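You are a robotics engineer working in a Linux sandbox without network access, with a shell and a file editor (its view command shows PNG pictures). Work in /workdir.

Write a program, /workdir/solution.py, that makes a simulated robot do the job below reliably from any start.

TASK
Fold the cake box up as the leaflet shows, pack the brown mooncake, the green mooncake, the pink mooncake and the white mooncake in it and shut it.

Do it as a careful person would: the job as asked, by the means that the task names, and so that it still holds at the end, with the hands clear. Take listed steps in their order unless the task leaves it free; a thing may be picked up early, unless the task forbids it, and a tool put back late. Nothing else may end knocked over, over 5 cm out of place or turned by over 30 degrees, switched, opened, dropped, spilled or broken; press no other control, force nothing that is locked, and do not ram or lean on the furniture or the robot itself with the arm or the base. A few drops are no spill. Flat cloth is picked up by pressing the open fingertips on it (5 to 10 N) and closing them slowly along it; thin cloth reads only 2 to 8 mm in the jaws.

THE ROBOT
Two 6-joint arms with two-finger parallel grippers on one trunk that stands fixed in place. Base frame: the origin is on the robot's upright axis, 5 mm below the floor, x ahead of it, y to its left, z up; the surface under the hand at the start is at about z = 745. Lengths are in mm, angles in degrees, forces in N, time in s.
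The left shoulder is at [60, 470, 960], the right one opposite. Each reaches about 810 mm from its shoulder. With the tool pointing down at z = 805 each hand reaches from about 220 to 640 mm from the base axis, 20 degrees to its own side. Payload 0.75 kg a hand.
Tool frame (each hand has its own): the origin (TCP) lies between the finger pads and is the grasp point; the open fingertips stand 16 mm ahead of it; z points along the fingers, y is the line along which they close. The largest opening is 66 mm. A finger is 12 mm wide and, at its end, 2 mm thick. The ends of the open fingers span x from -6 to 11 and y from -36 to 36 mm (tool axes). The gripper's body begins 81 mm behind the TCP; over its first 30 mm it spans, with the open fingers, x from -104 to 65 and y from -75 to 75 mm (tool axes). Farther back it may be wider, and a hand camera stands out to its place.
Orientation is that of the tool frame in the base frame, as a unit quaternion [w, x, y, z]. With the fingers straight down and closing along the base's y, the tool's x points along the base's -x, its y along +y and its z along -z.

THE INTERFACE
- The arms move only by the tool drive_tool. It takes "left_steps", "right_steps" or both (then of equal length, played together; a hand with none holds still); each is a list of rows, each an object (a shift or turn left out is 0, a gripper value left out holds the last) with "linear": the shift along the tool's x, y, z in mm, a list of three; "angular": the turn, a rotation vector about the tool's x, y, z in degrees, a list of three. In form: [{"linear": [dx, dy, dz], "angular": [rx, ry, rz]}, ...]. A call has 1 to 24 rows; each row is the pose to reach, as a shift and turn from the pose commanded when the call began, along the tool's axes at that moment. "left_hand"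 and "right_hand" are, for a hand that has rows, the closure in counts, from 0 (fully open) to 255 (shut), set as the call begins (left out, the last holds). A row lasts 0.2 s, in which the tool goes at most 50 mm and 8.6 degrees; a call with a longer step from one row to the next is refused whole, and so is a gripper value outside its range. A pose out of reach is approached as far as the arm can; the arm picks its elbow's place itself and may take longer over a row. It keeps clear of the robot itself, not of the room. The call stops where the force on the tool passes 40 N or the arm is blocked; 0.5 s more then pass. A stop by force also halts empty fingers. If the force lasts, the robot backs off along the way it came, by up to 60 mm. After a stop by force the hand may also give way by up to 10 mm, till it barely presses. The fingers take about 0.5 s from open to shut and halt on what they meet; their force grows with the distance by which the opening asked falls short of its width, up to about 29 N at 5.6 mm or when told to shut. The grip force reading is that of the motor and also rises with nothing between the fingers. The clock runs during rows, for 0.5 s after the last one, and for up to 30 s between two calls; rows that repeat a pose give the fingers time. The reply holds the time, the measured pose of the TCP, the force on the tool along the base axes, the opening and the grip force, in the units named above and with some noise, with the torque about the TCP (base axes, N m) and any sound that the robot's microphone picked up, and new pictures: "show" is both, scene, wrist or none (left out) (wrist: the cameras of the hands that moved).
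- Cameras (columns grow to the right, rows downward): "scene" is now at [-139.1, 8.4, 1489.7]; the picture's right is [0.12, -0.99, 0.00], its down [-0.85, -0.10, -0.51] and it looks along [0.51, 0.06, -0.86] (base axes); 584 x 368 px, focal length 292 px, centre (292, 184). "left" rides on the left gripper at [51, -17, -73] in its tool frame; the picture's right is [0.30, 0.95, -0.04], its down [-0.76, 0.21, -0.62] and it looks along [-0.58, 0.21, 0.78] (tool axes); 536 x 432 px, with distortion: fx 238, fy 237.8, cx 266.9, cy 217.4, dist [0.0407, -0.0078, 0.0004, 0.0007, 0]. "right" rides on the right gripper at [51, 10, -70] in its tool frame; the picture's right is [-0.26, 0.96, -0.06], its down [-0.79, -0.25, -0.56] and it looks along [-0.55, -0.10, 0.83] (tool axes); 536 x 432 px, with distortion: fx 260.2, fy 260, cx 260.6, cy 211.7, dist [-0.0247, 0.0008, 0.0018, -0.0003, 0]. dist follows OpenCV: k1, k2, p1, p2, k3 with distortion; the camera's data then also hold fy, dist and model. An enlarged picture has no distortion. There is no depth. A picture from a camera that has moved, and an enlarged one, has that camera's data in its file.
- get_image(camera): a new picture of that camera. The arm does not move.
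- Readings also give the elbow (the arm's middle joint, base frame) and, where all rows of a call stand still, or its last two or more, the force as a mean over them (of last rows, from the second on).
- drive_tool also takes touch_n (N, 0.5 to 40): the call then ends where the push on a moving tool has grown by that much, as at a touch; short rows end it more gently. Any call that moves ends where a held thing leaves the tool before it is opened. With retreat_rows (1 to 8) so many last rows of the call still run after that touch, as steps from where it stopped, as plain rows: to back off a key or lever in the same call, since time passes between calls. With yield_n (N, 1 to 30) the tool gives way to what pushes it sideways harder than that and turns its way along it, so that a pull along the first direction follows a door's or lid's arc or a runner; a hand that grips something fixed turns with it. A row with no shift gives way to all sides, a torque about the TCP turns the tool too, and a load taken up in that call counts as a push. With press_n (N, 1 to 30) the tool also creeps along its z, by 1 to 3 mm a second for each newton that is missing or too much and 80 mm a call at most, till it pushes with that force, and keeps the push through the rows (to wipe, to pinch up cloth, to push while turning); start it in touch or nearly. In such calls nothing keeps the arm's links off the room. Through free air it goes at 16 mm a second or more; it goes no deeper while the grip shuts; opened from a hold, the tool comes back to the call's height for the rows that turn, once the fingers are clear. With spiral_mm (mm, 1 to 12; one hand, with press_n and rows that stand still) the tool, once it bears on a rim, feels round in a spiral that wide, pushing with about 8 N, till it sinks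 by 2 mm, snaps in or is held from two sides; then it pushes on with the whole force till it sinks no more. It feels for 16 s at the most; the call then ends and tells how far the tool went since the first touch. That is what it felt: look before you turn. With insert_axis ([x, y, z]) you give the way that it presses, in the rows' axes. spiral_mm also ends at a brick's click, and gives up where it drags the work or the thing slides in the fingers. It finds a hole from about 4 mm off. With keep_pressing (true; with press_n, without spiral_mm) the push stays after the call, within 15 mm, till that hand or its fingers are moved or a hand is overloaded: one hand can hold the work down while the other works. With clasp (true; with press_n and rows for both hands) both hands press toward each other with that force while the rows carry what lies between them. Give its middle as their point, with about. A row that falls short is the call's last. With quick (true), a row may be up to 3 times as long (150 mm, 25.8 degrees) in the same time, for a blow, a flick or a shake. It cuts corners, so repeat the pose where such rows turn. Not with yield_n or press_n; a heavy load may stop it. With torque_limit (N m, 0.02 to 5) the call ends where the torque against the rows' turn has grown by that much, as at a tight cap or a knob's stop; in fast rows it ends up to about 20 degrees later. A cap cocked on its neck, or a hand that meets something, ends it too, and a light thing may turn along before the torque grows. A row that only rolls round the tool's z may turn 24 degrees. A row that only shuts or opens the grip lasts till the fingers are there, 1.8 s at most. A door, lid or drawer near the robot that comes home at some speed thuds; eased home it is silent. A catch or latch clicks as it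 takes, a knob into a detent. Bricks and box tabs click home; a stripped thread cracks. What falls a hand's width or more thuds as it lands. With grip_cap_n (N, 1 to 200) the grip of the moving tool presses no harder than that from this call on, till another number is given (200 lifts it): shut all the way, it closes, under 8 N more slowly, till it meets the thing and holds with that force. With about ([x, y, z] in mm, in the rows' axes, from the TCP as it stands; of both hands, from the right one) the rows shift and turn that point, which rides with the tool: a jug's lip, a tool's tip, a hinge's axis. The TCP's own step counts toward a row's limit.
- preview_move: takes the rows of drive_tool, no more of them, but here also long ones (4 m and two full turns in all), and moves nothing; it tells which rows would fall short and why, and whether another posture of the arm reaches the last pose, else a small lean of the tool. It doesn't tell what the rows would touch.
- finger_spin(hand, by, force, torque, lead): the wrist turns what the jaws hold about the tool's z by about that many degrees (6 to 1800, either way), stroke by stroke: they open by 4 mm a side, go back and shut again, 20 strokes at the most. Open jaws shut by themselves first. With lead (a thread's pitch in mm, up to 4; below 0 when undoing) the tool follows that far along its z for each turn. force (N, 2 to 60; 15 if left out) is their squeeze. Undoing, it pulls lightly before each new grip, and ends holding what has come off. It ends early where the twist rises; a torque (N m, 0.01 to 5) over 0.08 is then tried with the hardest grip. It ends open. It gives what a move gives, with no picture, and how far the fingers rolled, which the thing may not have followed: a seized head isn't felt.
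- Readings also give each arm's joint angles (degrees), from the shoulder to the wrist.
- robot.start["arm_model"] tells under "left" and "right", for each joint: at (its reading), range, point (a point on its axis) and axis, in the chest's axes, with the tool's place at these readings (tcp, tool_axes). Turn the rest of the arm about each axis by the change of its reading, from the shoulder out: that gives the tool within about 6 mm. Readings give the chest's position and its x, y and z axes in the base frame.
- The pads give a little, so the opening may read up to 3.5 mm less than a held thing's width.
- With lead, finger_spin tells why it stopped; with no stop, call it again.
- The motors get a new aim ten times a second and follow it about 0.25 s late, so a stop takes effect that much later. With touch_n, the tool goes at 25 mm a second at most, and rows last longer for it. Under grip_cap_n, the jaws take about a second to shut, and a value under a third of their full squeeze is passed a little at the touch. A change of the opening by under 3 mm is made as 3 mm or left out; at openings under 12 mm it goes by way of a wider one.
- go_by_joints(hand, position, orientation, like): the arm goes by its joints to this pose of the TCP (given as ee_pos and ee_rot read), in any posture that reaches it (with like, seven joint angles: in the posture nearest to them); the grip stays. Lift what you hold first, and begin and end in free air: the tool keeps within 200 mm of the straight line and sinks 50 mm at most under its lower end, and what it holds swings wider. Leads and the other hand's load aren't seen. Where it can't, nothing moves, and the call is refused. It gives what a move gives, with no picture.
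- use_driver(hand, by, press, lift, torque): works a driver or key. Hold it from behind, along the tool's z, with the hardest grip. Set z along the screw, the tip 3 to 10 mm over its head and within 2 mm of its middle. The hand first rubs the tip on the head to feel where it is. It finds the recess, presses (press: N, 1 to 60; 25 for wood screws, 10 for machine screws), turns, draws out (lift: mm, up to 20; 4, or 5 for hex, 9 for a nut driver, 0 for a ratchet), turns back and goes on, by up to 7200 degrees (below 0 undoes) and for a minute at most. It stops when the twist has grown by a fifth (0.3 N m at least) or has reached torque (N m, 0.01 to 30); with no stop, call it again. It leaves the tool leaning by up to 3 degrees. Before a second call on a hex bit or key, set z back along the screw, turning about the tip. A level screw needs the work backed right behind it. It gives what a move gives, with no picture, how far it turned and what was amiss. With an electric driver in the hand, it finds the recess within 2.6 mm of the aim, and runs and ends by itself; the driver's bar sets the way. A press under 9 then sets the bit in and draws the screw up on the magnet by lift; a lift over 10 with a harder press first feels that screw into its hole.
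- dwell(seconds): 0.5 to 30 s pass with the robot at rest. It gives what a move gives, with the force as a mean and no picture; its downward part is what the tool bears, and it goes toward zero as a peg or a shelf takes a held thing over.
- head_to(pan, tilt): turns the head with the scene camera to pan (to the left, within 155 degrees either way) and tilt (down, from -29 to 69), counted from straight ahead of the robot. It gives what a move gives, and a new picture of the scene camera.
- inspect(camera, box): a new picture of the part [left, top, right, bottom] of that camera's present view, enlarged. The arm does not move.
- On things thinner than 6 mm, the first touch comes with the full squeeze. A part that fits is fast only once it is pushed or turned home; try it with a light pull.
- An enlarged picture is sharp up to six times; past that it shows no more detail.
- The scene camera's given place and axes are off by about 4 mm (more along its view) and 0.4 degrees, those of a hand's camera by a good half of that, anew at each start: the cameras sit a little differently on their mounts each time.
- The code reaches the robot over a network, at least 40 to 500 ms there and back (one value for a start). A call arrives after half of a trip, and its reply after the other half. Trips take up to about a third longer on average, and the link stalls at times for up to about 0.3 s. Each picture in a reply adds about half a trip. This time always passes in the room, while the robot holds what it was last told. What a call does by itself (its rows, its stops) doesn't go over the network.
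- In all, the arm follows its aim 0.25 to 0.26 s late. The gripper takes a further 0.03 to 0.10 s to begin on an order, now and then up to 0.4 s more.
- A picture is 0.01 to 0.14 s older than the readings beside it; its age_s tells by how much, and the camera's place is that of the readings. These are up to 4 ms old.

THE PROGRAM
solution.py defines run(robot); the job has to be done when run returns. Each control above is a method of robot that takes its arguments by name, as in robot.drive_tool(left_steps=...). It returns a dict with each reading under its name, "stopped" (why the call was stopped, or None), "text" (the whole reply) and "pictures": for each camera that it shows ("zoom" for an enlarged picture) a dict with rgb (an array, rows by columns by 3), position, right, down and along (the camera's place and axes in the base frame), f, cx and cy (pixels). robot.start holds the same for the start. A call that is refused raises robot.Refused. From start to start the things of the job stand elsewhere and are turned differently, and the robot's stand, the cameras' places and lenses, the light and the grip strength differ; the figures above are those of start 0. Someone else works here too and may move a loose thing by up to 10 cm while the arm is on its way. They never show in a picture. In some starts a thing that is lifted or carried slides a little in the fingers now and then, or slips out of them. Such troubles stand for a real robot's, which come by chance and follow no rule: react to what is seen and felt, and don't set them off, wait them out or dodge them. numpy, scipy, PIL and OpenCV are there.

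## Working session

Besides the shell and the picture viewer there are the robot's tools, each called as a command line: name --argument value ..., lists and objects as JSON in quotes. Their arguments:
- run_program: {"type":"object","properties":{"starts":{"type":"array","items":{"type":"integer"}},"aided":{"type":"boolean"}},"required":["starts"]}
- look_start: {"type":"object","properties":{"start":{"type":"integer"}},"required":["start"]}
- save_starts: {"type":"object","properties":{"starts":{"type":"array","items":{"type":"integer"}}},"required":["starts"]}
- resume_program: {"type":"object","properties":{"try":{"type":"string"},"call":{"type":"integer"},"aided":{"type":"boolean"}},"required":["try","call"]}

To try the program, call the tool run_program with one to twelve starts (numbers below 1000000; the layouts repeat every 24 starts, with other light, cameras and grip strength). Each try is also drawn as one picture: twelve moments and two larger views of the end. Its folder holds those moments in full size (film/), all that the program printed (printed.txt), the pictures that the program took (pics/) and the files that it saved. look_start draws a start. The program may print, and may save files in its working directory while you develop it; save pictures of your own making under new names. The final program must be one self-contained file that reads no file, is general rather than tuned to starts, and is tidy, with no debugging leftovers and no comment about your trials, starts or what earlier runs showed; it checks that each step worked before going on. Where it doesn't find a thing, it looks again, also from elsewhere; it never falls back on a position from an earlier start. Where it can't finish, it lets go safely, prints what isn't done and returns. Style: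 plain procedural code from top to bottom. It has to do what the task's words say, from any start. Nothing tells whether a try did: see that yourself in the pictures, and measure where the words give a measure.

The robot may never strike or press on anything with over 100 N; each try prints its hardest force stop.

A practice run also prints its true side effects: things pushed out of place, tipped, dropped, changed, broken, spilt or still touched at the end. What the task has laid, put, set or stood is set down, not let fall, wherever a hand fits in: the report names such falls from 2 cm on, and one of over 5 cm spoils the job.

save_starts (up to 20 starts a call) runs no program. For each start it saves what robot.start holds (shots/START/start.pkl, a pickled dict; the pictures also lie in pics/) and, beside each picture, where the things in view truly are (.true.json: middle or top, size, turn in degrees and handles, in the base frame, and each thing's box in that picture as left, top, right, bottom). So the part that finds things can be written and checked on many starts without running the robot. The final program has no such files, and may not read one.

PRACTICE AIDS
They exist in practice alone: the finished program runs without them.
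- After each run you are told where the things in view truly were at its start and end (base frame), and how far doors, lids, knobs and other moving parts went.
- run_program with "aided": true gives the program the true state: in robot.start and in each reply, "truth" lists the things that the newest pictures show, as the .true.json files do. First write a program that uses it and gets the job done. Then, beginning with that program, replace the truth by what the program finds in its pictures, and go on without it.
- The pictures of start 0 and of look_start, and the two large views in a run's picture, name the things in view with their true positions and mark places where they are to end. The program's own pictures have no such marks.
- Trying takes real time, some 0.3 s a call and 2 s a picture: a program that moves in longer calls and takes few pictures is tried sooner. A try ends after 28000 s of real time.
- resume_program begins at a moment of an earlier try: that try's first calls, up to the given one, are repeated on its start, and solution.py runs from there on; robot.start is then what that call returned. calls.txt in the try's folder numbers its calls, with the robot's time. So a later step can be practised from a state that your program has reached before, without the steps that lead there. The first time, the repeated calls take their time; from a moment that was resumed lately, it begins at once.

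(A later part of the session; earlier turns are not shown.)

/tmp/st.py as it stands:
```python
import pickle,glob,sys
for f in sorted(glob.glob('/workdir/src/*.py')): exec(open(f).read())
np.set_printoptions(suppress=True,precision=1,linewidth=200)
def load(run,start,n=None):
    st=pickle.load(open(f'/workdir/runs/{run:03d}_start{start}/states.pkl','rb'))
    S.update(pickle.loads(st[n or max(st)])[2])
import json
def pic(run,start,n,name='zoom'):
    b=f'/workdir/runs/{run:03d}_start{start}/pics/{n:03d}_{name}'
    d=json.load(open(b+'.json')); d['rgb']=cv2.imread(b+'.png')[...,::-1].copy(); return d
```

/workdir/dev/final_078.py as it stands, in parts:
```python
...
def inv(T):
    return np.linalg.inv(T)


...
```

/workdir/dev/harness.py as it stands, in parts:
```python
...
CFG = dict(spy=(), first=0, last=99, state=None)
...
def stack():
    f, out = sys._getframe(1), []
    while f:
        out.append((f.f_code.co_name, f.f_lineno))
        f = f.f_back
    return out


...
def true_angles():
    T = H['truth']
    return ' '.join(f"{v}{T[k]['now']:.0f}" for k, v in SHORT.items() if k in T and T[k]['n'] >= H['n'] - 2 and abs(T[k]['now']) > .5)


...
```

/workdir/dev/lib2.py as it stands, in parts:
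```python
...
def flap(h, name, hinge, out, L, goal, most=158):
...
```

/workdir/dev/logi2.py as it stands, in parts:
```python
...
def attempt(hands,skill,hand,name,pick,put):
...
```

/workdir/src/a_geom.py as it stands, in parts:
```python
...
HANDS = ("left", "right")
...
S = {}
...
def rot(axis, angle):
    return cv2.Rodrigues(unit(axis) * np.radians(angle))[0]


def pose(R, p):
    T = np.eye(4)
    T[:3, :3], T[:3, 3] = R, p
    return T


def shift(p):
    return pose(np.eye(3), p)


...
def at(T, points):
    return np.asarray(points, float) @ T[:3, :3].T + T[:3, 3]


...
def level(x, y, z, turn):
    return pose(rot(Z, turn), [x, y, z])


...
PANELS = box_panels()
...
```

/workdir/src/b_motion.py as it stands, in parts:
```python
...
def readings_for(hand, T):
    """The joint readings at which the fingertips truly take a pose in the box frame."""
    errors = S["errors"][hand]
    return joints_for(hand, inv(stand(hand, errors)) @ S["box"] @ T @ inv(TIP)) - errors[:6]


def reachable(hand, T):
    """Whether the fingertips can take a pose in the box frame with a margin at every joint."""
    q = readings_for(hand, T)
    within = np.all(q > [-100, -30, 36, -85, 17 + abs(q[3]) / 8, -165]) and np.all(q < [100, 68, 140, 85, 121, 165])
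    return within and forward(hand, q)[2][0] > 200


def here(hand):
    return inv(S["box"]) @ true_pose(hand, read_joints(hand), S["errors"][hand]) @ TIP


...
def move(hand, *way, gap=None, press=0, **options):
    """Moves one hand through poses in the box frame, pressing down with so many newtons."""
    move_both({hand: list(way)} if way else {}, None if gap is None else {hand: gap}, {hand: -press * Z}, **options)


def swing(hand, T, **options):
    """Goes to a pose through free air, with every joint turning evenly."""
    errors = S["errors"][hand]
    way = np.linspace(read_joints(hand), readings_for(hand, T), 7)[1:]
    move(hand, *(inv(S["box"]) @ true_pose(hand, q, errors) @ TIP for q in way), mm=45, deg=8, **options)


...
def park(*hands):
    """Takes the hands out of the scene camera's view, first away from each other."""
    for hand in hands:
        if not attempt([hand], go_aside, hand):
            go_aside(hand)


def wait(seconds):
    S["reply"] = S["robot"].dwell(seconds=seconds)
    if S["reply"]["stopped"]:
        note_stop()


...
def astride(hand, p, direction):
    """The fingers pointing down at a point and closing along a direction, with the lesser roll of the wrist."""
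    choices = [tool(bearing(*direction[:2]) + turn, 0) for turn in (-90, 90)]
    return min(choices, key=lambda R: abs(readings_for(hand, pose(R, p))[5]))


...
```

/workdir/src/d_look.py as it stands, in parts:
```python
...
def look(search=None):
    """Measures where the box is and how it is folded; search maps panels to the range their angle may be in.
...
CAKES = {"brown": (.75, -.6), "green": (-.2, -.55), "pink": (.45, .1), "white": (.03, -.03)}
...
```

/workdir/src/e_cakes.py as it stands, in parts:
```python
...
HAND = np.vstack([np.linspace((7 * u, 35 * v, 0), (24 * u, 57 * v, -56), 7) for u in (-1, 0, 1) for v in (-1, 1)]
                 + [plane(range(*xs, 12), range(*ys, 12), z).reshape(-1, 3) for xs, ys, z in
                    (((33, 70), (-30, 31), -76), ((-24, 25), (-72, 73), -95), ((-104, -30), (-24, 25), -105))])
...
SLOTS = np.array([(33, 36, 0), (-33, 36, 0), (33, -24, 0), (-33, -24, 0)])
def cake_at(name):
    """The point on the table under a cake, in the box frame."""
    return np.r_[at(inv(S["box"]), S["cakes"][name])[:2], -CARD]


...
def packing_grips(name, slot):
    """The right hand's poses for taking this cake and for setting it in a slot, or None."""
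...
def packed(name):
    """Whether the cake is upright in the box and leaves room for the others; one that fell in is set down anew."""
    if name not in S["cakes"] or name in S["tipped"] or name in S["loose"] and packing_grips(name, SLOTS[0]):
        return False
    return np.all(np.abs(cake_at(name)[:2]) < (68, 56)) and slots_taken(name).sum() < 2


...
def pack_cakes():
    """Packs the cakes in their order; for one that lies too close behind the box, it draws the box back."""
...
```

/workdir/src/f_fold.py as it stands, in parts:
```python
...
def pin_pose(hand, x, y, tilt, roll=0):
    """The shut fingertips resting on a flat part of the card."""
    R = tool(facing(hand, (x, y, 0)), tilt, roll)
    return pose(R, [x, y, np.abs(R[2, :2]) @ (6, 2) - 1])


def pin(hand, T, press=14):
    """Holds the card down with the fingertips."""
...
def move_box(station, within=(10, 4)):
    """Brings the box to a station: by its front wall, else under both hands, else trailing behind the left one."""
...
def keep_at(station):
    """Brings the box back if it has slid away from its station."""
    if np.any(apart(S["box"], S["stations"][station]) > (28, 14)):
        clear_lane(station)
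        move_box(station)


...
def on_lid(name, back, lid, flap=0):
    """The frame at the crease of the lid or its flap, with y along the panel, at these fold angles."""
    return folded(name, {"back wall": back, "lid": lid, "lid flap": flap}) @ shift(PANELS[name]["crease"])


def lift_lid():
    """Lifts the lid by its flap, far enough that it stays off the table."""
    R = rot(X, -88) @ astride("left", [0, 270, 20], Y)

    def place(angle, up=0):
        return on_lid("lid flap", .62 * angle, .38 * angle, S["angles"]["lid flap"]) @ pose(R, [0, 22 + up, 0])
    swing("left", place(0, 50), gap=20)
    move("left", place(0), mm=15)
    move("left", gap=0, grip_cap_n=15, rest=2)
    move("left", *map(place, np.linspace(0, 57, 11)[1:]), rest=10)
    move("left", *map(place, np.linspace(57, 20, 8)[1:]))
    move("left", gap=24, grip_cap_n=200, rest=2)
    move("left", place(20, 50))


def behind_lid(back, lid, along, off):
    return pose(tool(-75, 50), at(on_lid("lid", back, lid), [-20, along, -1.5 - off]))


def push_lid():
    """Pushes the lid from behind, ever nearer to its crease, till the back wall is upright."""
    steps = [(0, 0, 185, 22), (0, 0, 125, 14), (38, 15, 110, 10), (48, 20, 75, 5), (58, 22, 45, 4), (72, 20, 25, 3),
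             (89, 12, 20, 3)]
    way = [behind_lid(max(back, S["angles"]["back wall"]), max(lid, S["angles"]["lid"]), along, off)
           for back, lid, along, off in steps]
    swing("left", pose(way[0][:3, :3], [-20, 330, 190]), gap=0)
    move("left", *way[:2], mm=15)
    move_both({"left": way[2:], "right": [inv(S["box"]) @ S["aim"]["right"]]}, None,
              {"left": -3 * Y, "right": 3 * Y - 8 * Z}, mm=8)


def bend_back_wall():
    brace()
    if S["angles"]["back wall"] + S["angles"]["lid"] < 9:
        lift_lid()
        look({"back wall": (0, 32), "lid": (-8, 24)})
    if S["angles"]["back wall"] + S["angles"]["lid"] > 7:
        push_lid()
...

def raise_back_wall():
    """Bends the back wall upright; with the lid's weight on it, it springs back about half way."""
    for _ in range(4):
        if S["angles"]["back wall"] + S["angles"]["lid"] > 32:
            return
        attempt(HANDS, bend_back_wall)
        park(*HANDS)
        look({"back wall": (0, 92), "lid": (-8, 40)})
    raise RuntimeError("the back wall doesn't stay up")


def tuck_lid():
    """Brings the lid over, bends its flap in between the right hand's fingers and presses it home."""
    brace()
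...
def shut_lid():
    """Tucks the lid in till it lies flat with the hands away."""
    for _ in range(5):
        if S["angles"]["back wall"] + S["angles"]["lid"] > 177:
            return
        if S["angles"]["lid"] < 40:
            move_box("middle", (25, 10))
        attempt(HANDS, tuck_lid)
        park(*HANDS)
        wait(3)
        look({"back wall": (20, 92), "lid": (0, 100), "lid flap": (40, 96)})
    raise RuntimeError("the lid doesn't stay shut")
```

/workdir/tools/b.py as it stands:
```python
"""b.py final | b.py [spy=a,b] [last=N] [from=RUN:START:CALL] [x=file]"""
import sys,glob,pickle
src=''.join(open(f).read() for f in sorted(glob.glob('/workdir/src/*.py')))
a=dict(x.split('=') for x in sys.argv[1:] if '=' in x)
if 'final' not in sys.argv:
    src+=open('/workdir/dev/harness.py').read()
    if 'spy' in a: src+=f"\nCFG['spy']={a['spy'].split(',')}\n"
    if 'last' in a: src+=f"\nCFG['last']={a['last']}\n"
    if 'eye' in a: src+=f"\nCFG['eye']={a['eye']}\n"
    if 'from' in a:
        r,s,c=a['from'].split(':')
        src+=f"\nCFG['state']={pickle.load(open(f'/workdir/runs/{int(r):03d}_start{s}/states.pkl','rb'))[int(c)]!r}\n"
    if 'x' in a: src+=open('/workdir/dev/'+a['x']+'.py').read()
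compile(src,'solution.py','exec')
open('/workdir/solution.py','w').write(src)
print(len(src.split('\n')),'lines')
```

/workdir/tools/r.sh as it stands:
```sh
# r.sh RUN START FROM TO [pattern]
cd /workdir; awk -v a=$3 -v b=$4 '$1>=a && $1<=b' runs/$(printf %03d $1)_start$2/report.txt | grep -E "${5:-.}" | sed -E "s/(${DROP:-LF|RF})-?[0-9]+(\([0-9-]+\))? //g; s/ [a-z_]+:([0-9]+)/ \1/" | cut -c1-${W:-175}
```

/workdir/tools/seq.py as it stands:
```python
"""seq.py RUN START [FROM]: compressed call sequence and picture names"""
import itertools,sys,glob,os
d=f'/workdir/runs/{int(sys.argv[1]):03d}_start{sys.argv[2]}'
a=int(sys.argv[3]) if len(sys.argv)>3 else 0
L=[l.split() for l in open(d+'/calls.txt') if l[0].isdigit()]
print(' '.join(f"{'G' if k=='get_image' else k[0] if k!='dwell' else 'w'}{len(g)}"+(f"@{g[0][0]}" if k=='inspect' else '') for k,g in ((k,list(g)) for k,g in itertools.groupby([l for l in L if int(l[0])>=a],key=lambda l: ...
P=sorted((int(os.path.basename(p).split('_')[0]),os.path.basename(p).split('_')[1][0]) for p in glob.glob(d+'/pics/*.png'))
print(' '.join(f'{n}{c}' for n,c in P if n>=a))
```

```bash
cd /workdir && sh tools/r.sh 84 2411 836 852 | sed -E 's/.*(LB[0-9(]+).*(BW[0-9()]+ LID[0-9()]+).*/\1 \2/' | cut -c1-60 | tr '\n' ';'; echo; W=300 sh tools/r.sh 84 2411 836 852 | grep -oE 'BW[0-9()]+ LID[0-9()]+|box .*' | tr '\n' ';'; python3 - <<'E'
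import sys;sys.path.insert(0,'tools');from ed import *
fn('lift_lid','''def lead_by_flap(up, down):
    """Takes the lid's flap and leads it up and down again, through angles of the back wall, the lid and the flap."""
    R = rot(X, -88) @ astride("left", [0, 270, 20], Y)

    def place(angles, off=0):
        return on_lid("lid flap", *angles) @ pose(R, [0, 22 + off, 0])
    swing("left", place(up[0], 50), gap=20)
    move("left", place(up[0]), mm=15)
    move("left", gap=0, grip_cap_n=15, rest=2)
    move("left", *map(place, up[1:]), rest=10)
    move("left", *map(place, down))
    move("left", gap=24, grip_cap_n=200, rest=2)
    move("left", place(down[-1], 50))


def lift_lid():
    """Lifts the lid far enough that it stays off the table."""
    flat, top, low = ((.62 * angle, .38 * angle, S["angles"]["lid flap"]) for angle in (0, 57, 20))
    lead_by_flap(np.linspace(flat, top, 11), np.linspace(top, low, 8)[1:])


def hoist_back_wall():
    """Where the lid's crease has given first, holds the floor down and draws the back wall up by the lid."""
    now, top = [S["angles"][name] for name in ("back wall", "lid", "lid flap")], (78, 10, 22)
    pin("right", pin_pose("right", 0, 45, 32), 10)
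    lead_by_flap([now, *np.linspace((24, 52, 36), top, 9)], np.linspace(top, (40, 30, 45), 5)[1:])
    move("right", here("right") @ shift(-90 * Z), mm=15)
''')
fn('raise_back_wall','''def raise_back_wall():
    """Bends the back wall upright; with the lid's weight on it, it springs back about half way."""
    for _ in range(5):
        lifted = S["angles"]["back wall"] + S["angles"]["lid"] > 32
        if lifted and S["angles"]["back wall"] > 24:
            return
        attempt(HANDS, hoist_back_wall if lifted else bend_back_wall)
        park(*HANDS)
        look({"back wall": (0, 92), "lid": (-8, 52), "lid flap": (30, 75)} if lifted else
             {"back wall": (0, 92), "lid": (-8, 48)})
        keep_at("middle")
    raise RuntimeError("the back wall doesn't stay up")
''')
sub('''        if S["angles"]["lid"] < 40:
            move_box("middle", (25, 10))
        attempt(HANDS, tuck_lid)
        park(*HANDS)
        wait(3)
        look({"back wall": (20, 92), "lid": (0, 100), "lid flap": (40, 96)})
''','''        attempt(HANDS, tuck_lid)
        park(*HANDS)
        wait(3)
        look({"back wall": (20, 92), "lid": (0, 100), "lid flap": (40, 96)})
        if S["angles"]["back wall"] + S["angles"]["lid"] < 100:
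            pack_cakes()
''')
sub('''"""Tucks the lid in till it lies flat with the hands away."""''','''"""Tucks the lid in till it lies flat with the hands away; if it springs open, box and cakes are set right."""''')
sub('''    """Whether the cake is upright in the box and leaves room for the others; one that fell in is set down anew."""
    if name not in S["cakes"] or name in S["tipped"] or name in S["loose"] and packing_grips(name, SLOTS[0]):
        return False
''','''    """Whether the cake is upright in the box and leaves room for the others.

    One that fell in, or lies where the lid's flap goes, is to be set down anew if the hand can take it.
    """
    if name not in S["cakes"] or name in S["tipped"]:
        return False
    if (name in S["loose"] or cake_at(name)[1] < -40) and packing_grips(name, SLOTS[0]):
        return False
''')
E
python3 - <<'E'
exec(open('/tmp/st.py').read())
import re
for run,start in ((79,2411),(77,1016),(74,41)):
  load(run,start)
  for B in ((405,-21,8),(385,-20,0),(445,-20,-5)):
    S['box']=level(B[0],B[1],S['box'][2,3],B[2])
    R = rot(X, -88) @ astride("left", [0, 270, 20], Y)
    T=pin_pose("right", 0, 45, 32)
    print(reachable('right',T),readings_for('right',T)[3:5],at(T,HAND)[:,1].max().round(),[(bool(reachable('left',U)),readings_for('left',U)[4].round()) for U in (on_lid("lid flap", *a) @ pose(R, [0, 22+o, 0]) for a,o in (((14,38,59),50),((14,38,59),0),((78,10,22),0),((40,30,45),50)))])
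ys=[]
for f in glob.glob('/workdir/runs/07[347]*/states.pkl'):
    for v in pickle.load(open(f,'rb')).values():
        k,n,keep=pickle.loads(v)
        if k==7: S.update(keep); ys.append(min(cake_at(c)[1] for c in CAKES))
print(np.sort(ys).round())
E
```

```text
LB101 BW35 LID40;838 . 1633 | l -22.0,140.2,140.2 e -2.0,-0.1,2.4 g0/18 F -1,;LB101 BW47 LID48;LB101 BW53 LID53;LB105 BW59 LID62;LB117 BW67 LID59;LB89(101 BW88 LID63(61);
BW35 LID40;box 3,5,-2 y0 t0;BW40 LID41;box 3,5,-2 y0 t0;BW47 LID48;box 3,5,-2 y0 t0;BW53 LID53;box 3,5,-2 y0 t0;BW59 LID62;box 3,5,-2 y0 t0;BW67 LID59;box 2,-4,-2 y4 t0;BW88 LID63(61);box 3,5,-2 y0 t0;False [ 5.5 15.5] 85.0 [(True, np.float64(97.0)), (True, np.float64(88.0)), (False, np.float64(125.0)), (False, np.float64(123.0))]
False [ 5.5 14.5] 85.0 [(True, np.float64(95.0)), (True, np.float64(86.0)), (False, np.float64(124.0)), (True, np.float64(117.0))]
True [ 5.3 21.1] 85.0 [(True, np.float64(101.0)), (True, np.float64(91.0)), (False, np.float64(120.0)), (False, np.float64(124.0))]
False [-1.8 17.2] 85.0 [(True, np.float64(99.0)), (True, np.float64(89.0)), (False, np.float64(126.0)), (False, np.float64(126.0))]
False [-1.8 16.1] 85.0 [(True, np.float64(96.0)), (True, np.float64(87.0)), (False, np.float64(125.0)), (False, np.float64(119.0))]
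True [-1.7 22.7] 85.0 [(True, np.float64(103.0)), (True, np.float64(92.0)), (False, np.float64(121.0)), (False, np.float64(125.0))]
True [-2.  17.5] 85.0 [(True, np.float64(104.0)), (True, np.float64(94.0)), (False, np.float64(130.0)), (False, np.float64(135.0))]
False [-2.1 16.5] 85.0 [(True, np.float64(102.0)), (True, np.float64(92.0)), (False, np.float64(128.0)), (False, np.float64(126.0))]
True [-1.9 23. ] 85.0 [(True, np.float64(109.0)), (True, np.float64(98.0)), (False, np.float64(125.0)), (False, np.float64(129.0))]
[-28. -27. -26. -25. -24. -24. -24. -24. -24. -23. -23. -23. -23. -22. -22. -22. -22. -21.]
```

```bash
cd /workdir && python3 - <<'E'
import sys;sys.path.insert(0,'tools');from ed import *
fn('hoist_back_wall','''def hoist_back_wall():
    """Where the lid's crease has given first, holds the floor down and draws the back wall up by the lid."""
    now, top = [S["angles"][name] for name in ("back wall", "lid", "lid flap")], (72, 6, 20)
    pin("right", pin_pose("right", 0, 30, 26))
    lead_by_flap([now, *np.linspace((22, 48, 32), top, 9)], np.linspace(top, (32, 30, 38), 5)[1:])
    move("right", here("right") @ shift(-90 * Z), mm=15)
''')
sub('''           for back, lid, along, off in steps]
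''','''           for back, lid, along, off in steps]
    if S["angles"]["lid"] > 25:
        # Bent any farther, the lid would run its wings into the ears, so the finger goes down to the wall itself.
        steps = [(48, -10, 16), (52, -10, 8), (65, -10, 6), (78, -10, 5), (89, -10, 4), (89, 3, 3)]
        way[4:-1] = [behind_lid(back, 0, along, off) for back, along, off in steps]
''')
E
python3 tools/seq.py 78 2411 660 | cut -c1-260
cat > dev/xlid2.py <<'E'


_k, _n, _keep = pickle.loads(CFG['state'])
_keep['box'] = level(405, -21, _keep['box'][2, 3], 8)
_keep['angles'].update({a: 89 for a in PANELS if 'ear' in a or 'side' in a})
_keep['angles'].update({'front wall': 89.5, 'wall top': 82, 'inner wall': 97, 'left wing': 88, 'right wing': 88, 'lid flap': 58, 'back wall': 15, 'lid': 10})
CFG['state'] = pickle.dumps((5, 700, _keep))
_raise = raise_back_wall


def raise_back_wall():
    look({"back wall": (0, 92), "lid": (-8, 48)})
    keep_at("middle")
    _raise()


_mb = move_both


def move_both(ways, gaps=None, forces=None, **k):
    names = [n for n, _ in stack()]
    if len(ways.get('left', ())) > 2 and ('push_lid' in names or 'lead_by_flap' in names):
        for T in ways['left'][::-1][::2 if 'lead_by_flap' in names else 1][::-1]:
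            _mb(dict(ways, left=[T]), gaps, forces, **dict(k, rest=k.get('rest', 0) * (T is ways['left'][-1])))
    else:
        _mb(ways, gaps, forces, **k)
E
python3 tools/b.py from=79:2411:143 x=xlid2 spy=lead_by_flap,push_lid
```

```text
d19 g1 i1@680 d6 g1 d2 g1 i1@691 d11 i1@703 d4 w1 d4 g1 d2 g1 i4@717 d11 g1 i3@733 d11 g1 i3@748 d11 g1 i3@763 d11 g1 i3@778 d10 i2@791 d6 g1 d1 g1 d1 g1 d1 g1 w1 i1@807 d9 i1@817 d17 g1 d2 g1 w1 i1@840 d10 i1@851 d17 g1 d2 g1 w1 i2@874 d10 i1@886 d17 g1 d2 g1
668z 692z 708z 739z 751z 763z 778z 779z 780z 781z 783r 794z 795z 796z 798r 809z 810z 811z 814r 825z 826z 827z 829r 840z 841z 842z 854z 855z 870z 880z 904z 915z 939z 940z 951z 975z 976z 995z 996z 1014z 1031z 1051z 1068z 1086z
1999 lines
```

resume_program --try "078_start2411" --call 716 --aided true

```text
start 2411: the program ran to its end; ended at 1807 s after 250 calls; force stops 1, the hardest at 40 N; side effects: none; picture: runs/085_start2411/film.png
truly, at the start (base frame, mm): cake box middle [486.0, 288.0, 735.0], turned -32.0 degrees; brown mooncake middle [423.0, -79.0, 747.0], turned -118.0 degrees; cake box inside top [487.0, 289.0, 736.0], turned -32.0 degrees; green mooncake middle [290.0, -183.0, 747.0], turned -1.0 degrees; pink mooncake middle [583.0, -70.0, 747.0], turned 150.0 degrees; white mooncake middle [529.0, 21.0, 747.0], turned -173.0 degrees; cake box left front ear middle [336.0, 260.0, 735.0], turned to -0.0 degrees (shut 90.0, open 0.0); cake box wall top middle [416.0, 176.0, 735.0], turned to -0.0 degrees (shut 90.0, open 0.0); cake box front wall middle [431.0, 201.0, 735.0], turned to -0.0 degrees (shut 90.0, open 0.0); cake box inner wall middle [401.0, 152.0, 735.0], turned to -0.0 degrees (shut 90.0, open 0.0); cake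 box left side middle [391.0, 347.0, 735.0], turned to -0.0 degrees (shut 90.0, open 0.0); cake box right front ear middle [526.0, 141.0, 735.0], turned to -0.0 degrees (shut 90.0, open 0.0); cake box left back ear middle [445.0, 433.0, 735.0], turned to 0.0 degrees (shut 90.0, open 0.0); cake box right side middle [581.0, 228.0, 735.0], turned to -0.0 degrees (shut 90.0, open 0.0); cake box back wall middle [540.0, 374.0, 735.0], turned to -0.0 degrees (shut 90.0, open 0.0); cake box right back ear middle [635.0, 314.0, 735.0], turned to 0.0 degrees (shut 90.0, open 0.0)
truly, at the end (base frame, mm): cake box middle [368.0, -22.0, 735.0], turned -2.0 degrees; brown mooncake middle [402.0, 0.0, 750.0], turned -100.0 degrees; cake box inside top [368.0, -21.0, 736.0], turned -2.0 degrees; pink mooncake middle [399.0, -51.0, 750.0], turned -171.0 degrees; white mooncake middle [331.0, -48.0, 750.0], turned -95.0 degrees
truly, parts that move: cake box left front ear turns from 90 (shut) to 0 (open) degrees: -0 at the start, -20.4 to 147.6 on the way, 89.6 at the end; cake box wall top turns from 90 (shut) to 0 (open) degrees: -0 at the start, -0.1 to 85.3 on the way, 80.6 at the end; cake box front wall turns from 90 (shut) to 0 (open) degrees: -0 at the start, -3.8 to 92 on the way, 89.5 at the end; cake box inner wall turns from 90 (shut) to 0 (open) degrees: -0 at the start, -0 to 123.8 on the way, 98.5 at the end; cake box left side turns from 90 (shut) to 0 (open) degrees: -0 at the start, -0 to 143.7 on the way, 88.9 at the end; cake box right front ear turns from 90 (shut) to 0 (open) degrees: -0 at the start, -12.4 to 147.8 on the way, 89.6 at the end; cake box left back ear turns from 90 (shut) to 0 (open) degrees: 0 at the start, -20.4 to 148.3 on the way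, 89.9 at the end; cake box right side turns from 90 (shut) to 0 (open) degrees: -0 at the start, -0 to 140.6 on the way, 89.4 at the end
done
```

```bash
cd /workdir && DROP='LF|RF|LS|RS|FW|WT|IW|LW|RW|RB' W=260 sh tools/r.sh 85 2411 700 999 'lead_by|push_lid| L raise| L shut| L tuck|!!|==' | sed -E 's/ e [-0-9.,]+//g; s/\| r [^|]*//; s/\.[0-9]([, ])/\1/g' | cut -c1-120 | head -48
```

```text
702 L 1984 t1402 at 404,-26,9 m0.05 LB89 BW22 LID27(38) FL58 | box 2,5,-2 y-1 t0
707 . 1617 | l 44,486,231 g20/0 F 1,-0,-6 | LB84 BW14 box 2,5,-2 y-1 t0
709 . 1617 | l 59,345,220 g20/0 F -0,0,-3 | LB84 BW14 box 2,5,-2 y-1 t0
711 . 1617 | l -2,194,192 g20/0 F -0,0,-2 | LB84 BW14 FL59 box 2,5,-2 y-1 t0
713 . 1618 | l 0,211,145 g20/0 F 0,-1,-0 | LB84 BW14 LID38 FL59 box 2,5,-2 y-1 t0
715 . 1619 | l 0,212,142 g2/13 F 1,-1,-1 | LB84 BW15 LID34 FL59 box 2,5,-2 y-1 t0
717 . 1620 | l 0,170,173 g2/14 F 0,0,-2 | LB84 BW22 LID47 FL35 box 2,5,-2 y-1 t0
719 . 1620 | l 0,159,182 g2/13 F 0,0,-0 | LB84 BW30 LID42 FL31 box 2,5,-2 y-1 t0
721 . 1620 | l -0,147,190 g2/14 F 0,0,-2 | LB85 BW37 LID39 FL26 box 2,5,-2 y-1 t0
723 . 1620 | l -0,134,197 g2/13 F 0,0,-3 | LB86 BW44 LID37 FL22 box 2,5,-2 y-1 t0
725 . 1620 | l -0,120,202 g2/14 F 0,-0,-6 | LB86 BW49 LID36 FL16 box 2,5,-2 y-1 t0
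727 . 1621 | l -0,153,190 g2/13 F 0,-1,-3 | LB85 BW40 LID34 FL27 box 2,5,-2 y-1 t0
729 . 1621 | l -0,183,172 g2/14 F -0,0,-2 | LB85 BW28 LID35 FL38 box 2,5,-2 y-1 t0
731 . 1622 | l -0,183,172 g24/0 F 0,-0,-2 | LB85 BW24 LID36 FL39 box 2,5,-2 y-1 t0
733 . 1623 | l -1,174,219 g24/0 F 0,-0,-4 | LB85 BW20 LID36 FL39 box 2,5,-2 y-1 t0
743 L 1680 t1450 at 392,-41,9 m0.04 LB89 BW27 LID23 FL41(39) | box 2,4,-2 y-1 t0
743 == step 6 t1450 real 2114
816 == step 7 t1601 real 2296
821 . 1654 | l -77,525,208 g0/16 F -0,1,1 | LB84 BW19 box 1,7,-2 y-1 t0
823 . 1654 | l -60,480,200 g0/16 F -0,1,-1 | LB84 BW19 box 1,7,-2 y-1 t0
825 . 1654 | l -48,435,195 g0/16 F -1,0,-7 | LB84 BW19 box 1,7,-2 y-1 t0
827 . 1654 | l -35,395,193 g0/16 F -1,0,-5 | LB84 BW19 box 1,7,-2 y-1 t0
829 . 1654 | l -28,360,190 g0/16 F 0,0,-4 | LB84 BW19 FL39 box 1,7,-2 y-1 t0
831 . 1654 | l -20,330,189 g0/17 F -1,1,-4 | LB84 FL39 box 1,7,-2 y-1 t0
833 . 1655 | l -20,214,105 g0/16 F -0,0,-3 | LB84 LID36 FL39 box 1,7,-2 y-1 t0
835 . 1656 | l -25,173,122 g0/16 F -1,1,-1 | LID44 FL39 box 1,7,-2 y-1 t0
837 . 1656 | l -25,136,108 g0/17 F -4,5,-1 | LB84 LID54 FL39 box 1,7,-2 y-1 t0
839 . 1656 | l -25,111,89 g0/16 F -3,5,0 | LB84 BW37 LID66 FL39 box 1,7,-2 y-1 t0
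841 . 1656 | l -21,92,84 g0/16 F -8,14,9 R -13,21,19 | LB96 BW42 LID74 FL39 box 5,4,-2 y-1 t0
843 . 1656 | l -9,79,84 g0/16 F -6,16,13 R -15,28,19 | LB104 BW44 LID73 FL39 box 16,-7,-2 y-2 t0
845 !! 1690 stopped in row 12 (left hand): the force on the tool passed its limit at 40 N (the readings are from after t
845 !! attempt failed tuck_lid stopped in row 12 (left hand): the force on the tool passed its limit at 40 N (t
861 L 1730 t1659 at 442,-53,-0 m0.03 LB89 BW25 LID31 FL44(39) | box 1,4,-2 y-1 t0
887 !! attempt failed shut_lid the brown mooncake doesn't get in
893 . 1654 | l -54,519,208 g0/17 F -1,1,0 | LB84 BW20 box 2,5,-2 y0 t0
895 . 1654 | l -41,472,198 g0/17 F -0,0,-4 | LB84 BW20 box 2,5,-2 y0 t0
897 . 1654 | l -33,431,194 g0/18 F -2,1,-4 | LB84 BW20 box 2,5,-2 y0 t0
899 . 1654 | l -26,391,192 g0/18 F -1,1,-4 | LB84 BW20 box 2,5,-2 y0 t0
901 . 1654 | l -23,359,190 g0/18 F -1,1,-5 | LB84 BW20 FL39 box 2,5,-2 y0 t0
903 . 1654 | l -20,331,189 g0/17 F -2,1,-5 | LB84 FL39 box 2,5,-2 y0 t0
905 . 1655 | l -19,204,114 g0/18 F 3,-3,-2 | LB84 LID38 FL39 box 2,5,-2 y0 t0
907 . 1656 | l -25,162,128 g0/18 F -1,2,-2 | LID48 FL39 box 2,5,-2 y0 t0
909 . 1656 | l -24,127,113 g0/17 F -3,4,2 | LB84 LID57 FL39 box 2,5,-2 y0 t0
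911 . 1656 | l -18,120,21 g0/17 F -6,14,8 R -9,18,16 | LB85 BW31 LID52 FL39 box 4,2,-2 y0 t0
913 . 1656 | l -17,117,24 g0/17 F -8,18,15 R -7,20,5 | LB84 BW36 LID47 box 5,1,-2 y0 t0
915 . 1656 | l -17,98,41 g0/18 F -3,8,6 | LB88 BW65 LID43 box 5,1,-2 y0 t0
917 . 1656 | l -17,87,45 g0/17 F -3,8,6 | LB89 BW79 LID43 box 5,1,-2 y0 t0
919 . 1656 | l -17,79,46 g0/17 F 1,2,3 | LB89 BW88 LID43 box 5,1,-2 y0 t0
```

```bash
cd /workdir && python3 - <<'E'
import sys,re;sys.path.insert(0,'tools');from ed import *
old=open('dev/final_078.py').read()
get=lambda n:re.search(r'^def %s\(.*?(?=^\S)'%n,old,re.S|re.M).group(0).rstrip()+'\n'
s=open('src/f_fold.py').read()
a,b=s.index('def lead_by_flap'),s.index('def behind_lid')
open('src/f_fold.py','w').write(s[:a]+get('lift_lid')+'\n\n'+s[b:])
fn('push_lid','''def push_lid():
    """Pushes the lid from behind, ever nearer to its crease, till the back wall is upright.

    A lid that is well bent already would run its wings into the ears that way, so it is pushed right at the crease.
    """
    wall, bend = S["angles"]["back wall"], S["angles"]["lid"]
    steps = [(0, 0, 185, 22), (0, 0, 125, 14), (38, 15, 110, 10), (48, 20, 75, 5), (58, 22, 45, 4), (72, 20, 25, 3),
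             (89, 12, 20, 3)]
    way = [behind_lid(max(back, wall), max(lid, bend), along, off) for back, lid, along, off in steps]
    if bend > 20:
        first = wall + .35 * (90 - wall - bend)
        way[2:-1] = ([behind_lid(first, 88 - first, along, 5) for along in (105, 50, 20)]
                     + [behind_lid(back, 90 - back, -2, 4) for back in np.linspace(first, 89, 6)])
    swing("left", pose(way[0][:3, :3], [-20, 330, 190]), gap=0)
    move("left", *way[:2], mm=15)
    move_both({"left": way[2:], "right": [inv(S["box"]) @ S["aim"]["right"]]}, None,
              {"left": -3 * Y, "right": 3 * Y - 8 * Z}, mm=8)
''')
fn('raise_back_wall','''def raise_back_wall():
    """Bends the back wall upright, and once more if the lid's crease gave instead; it springs back about half way."""
    for tries in range(5):
        if S["angles"]["back wall"] + S["angles"]["lid"] > 32 and (S["angles"]["back wall"] > 29 or tries > 2):
            return
        keep_at("middle")
        attempt(HANDS, bend_back_wall)
        park(*HANDS)
        look({"back wall": (0, 92), "lid": (-8, 48)})
    raise RuntimeError("the back wall doesn't stay up")
''')
print(get('fit_box'))
E
sh tools/r.sh 85 2411 861 888 ' S |!!' | cut -c1-140
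```

```text
def fit_box(picture, C, hidden, B, angles, search):
    """Fits the box's place and fold angles to a scene picture; search maps panels to the range of angles to try.

    Returns the pose, the angles and the share of the box's area that the fit leaves unexplained.
    """
    card, clear = redness(picture)[0], np.float32(~hidden)
    card = np.minimum(card / np.median(np.r_[card[card > .5], 1]), 1)
    red = blur(picture["rgb"][..., 0].astype(np.float32), .7)
    shade = .8 * card * np.clip(1 - red / np.percentile(np.r_[red[card > .7], 255], 75), 0, 1)
    seen, names = np.float32(np.dstack([card, shade])), list(search)
    x = np.array([B[0, 3], B[1, 3], heading(B)] + [angles[name] for name in names], float)
    steps = np.array([1, 1, .3] + [.5 if name in ("back wall", "lid") else 1.5 for name in names])

    def drawn(x):
        return draw_box(picture, inv(level(x[0], x[1], B[2, 3], x[2])) @ C, {**angles, **dict(zip(names, x[3:]))})

    def misfit(x, scale):
        d = (drawn(x) - seen) * clear[..., None]
        return blur(cv2.resize(d, None, fx=1 / scale, fy=1 / scale, interpolation=cv2.INTER_AREA), 1).ravel()

    def refine(x, count, scale):
        d = np.diag(steps * scale * .7)[:count]
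        J = np.stack([misfit(x + e, scale) - misfit(x - e, scale) for e in d]) / 2
        H = J @ J.T + .3 / scale * np.eye(count)
        for _ in range(4):
            x = x - np.clip(np.linalg.solve(H, J @ misfit(x, scale)), -2, 2) @ d
        return x

    for scale in (16, 6, 3, 2):
        for name, (low, high) in search.items():
            alone = np.r_[0, 0, 0, [other == name for other in names]]
            beyond = np.r_[0, 0, 0, [other in search and PANELS[other]["parent"] == name for other in names]]
            for change in np.unique([alone, alone - beyond], axis=0)[::-1]:
                tried = [x + (angle - x @ alone) * change for angle in np.linspace(low, high, int(high - low) // 4 + 2)]
                x = min(tried, key=lambda x: np.sum(misfit(x, 1) ** 2))
        x = refine(x, 3, scale)
    for scale in (2, 1):
        x = refine(x, len(x), scale)
    box = drawn(x)[..., 0] * clear
    unexplained = np.sum((np.abs(box - card) > .5) * cv2.dilate(box, disc(8)) * clear) / (box.sum() + 1)
    return level(x[0], x[1], B[2, 3], x[2]), {**angles, **dict(zip(names, x[3:]))}, unexplained

874 S brown 445,1(2,-5) green 376,3(1,-5) pink 442,-50(1,-5) white 374,-49(1,-5)
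887 S brown 401,2(1,-5) green 332,4(1,-5) pink 398,-49(1,-5) white 330,-48(1,-6)
887 !! attempt failed shut_lid the brown mooncake doesn't get in
```

```bash
cd /workdir && cat > dev/valley.py <<'E'
exec(open('/tmp/st.py').read())
import re
src=''.join(open(f).read() for f in sorted(glob.glob('/workdir/src/*.py')))
f0=re.search(r'^def fit_box\(.*?(?=^\S)',src,re.S|re.M).group(0)
exec(f0.replace('def fit_box','def fit2').replace("[alone, alone - beyond]","[alone, alone - beyond, alone - (1 + (name == 'back wall') / 2) * beyond]"))
for f in sorted(glob.glob('/workdir/runs/08[45]*/looks.pkl')+glob.glob('/workdir/runs/07[47]*/looks.pkl'),reverse=True):
    L=pickle.load(open(f,'rb'))
    for l in L:
        s=l['search'] or {}
        if s.get('back wall',(0,0))[1]==92 and s['back wall'][0]<30 and 30<l['angles']['back wall']+l['angles']['lid']<100:
            h=np.unpackbits(l['hidden'])[:l['pic']['rgb'][...,0].size].reshape(l['pic']['rgb'].shape[:2])>0
            e=l['before'][1]|{n:(a+b)/2 for n,(a,b) in s.items()}
            r=fit2(l['pic'],l['C'],h,l['box'],e,s)
            T=l['truth']
            print(f.split('/')[-2],'old %.0f/%.0f new %.0f/%.0f m%.2f'%(l['angles']['back wall'],l['angles']['lid'],r[1]['back wall'],r[1]['lid'],r[2]),'true',*(f"{T[k]['now']:.0f}" if k in T and T[k]['n']>=l['n']-2 else '?' for k in ('back wall','lid')))
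E
python3 dev/valley.py
```

```text
085_start2411 old 22/27 new 14/39 m0.01 true ? 38
085_start2411 old 27/23 new 17/37 m0.01 true ? ?
085_start2411 old 25/31 new 19/40 m0.02 true ? ?
084_start2411 old 31/46 new 30/47 m0.08 true ? ?
077_start1016 old 38/8 new 39/6 m0.01 true ? ?
074_start54 old 33/9 new 37/4 m0.00 true ? 0
074_start53 old 36/5 new 38/4 m0.01 true ? 0
074_start52 old 37/9 new 38/8 m0.00 true ? 5
074_start51 old 35/7 new 39/3 m0.01 true ? ?
074_start49 old 36/6 new 38/3 m0.01 true ? 0
074_start43 old 36/18 new 39/13 m0.01 true ? ?
074_start42 old 35/10 new 37/8 m0.00 true ? 3
074_start41 old 34/7 new 35/6 m0.01 true ? ?
074_start40 old 34/10 new 33/10 m0.01 true ? 2
```

```bash
cd /workdir && wc -l src/*.py && cat src/g_run.py
```

```text
  203 src/a_geom.py
  254 src/b_motion.py
  157 src/c_vision.py
  370 src/d_look.py
  248 src/e_cakes.py
  488 src/f_fold.py
   48 src/g_run.py
 1768 total


# ---------------------------------------------------------------- the job

STEPS = [
    ("laying out the blank", lay_out),
    ("folding up the sides", fold_sides),
    ("turning in the ears", fold_ears),
    ("rolling the front wall", fold_front),
    ("folding up the lid's wings and flap", fold_lid_edges),
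    ("raising the back wall", raise_back_wall),
    ("packing the mooncakes", pack_cakes),
    ("shutting the lid", shut_lid),
]


def begin(robot):
    S.update(robot=robot, reply=robot.start, command={}, aim={}, push={}, adrift=set(), clicks=0, views=[], places=[],
             errors={"left": np.zeros(18), "right": np.zeros(18), "scene": np.zeros(6)},
             box=level(0, 0, 745, 0), angles={name: 0 for name in PANELS if name != "floor"},
             table=np.zeros((0, 2)), cakes={}, tipped={}, loose=set())
    S["mount"] = {hand: inv(read_pose(hand)) @ stated_pose(robot.start["pictures"][hand]) for hand in HANDS}
    for hand in HANDS:
        jump(hand, aside(hand))


def perform(step):
    """Runs a step; after a mishap, it looks at the box anew and goes on from what is there, once."""
    if not attempt(HANDS, step):
        park(*HANDS)
        look()
        step()


def run(robot):
    done = 0
    try:
        begin(robot)
        for _, step in STEPS:
            perform(step)
            done += 1
        print("The box is folded, packed and shut.")
    except (RuntimeError, robot.Refused) as trouble:
        print(f"Stopped: {trouble}. Not done: {', '.join(name for name, _ in STEPS[done:])}.")
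        for hand in HANDS:
            with suppress(RuntimeError, robot.Refused):
                let_go(hand)
                park(hand)
```

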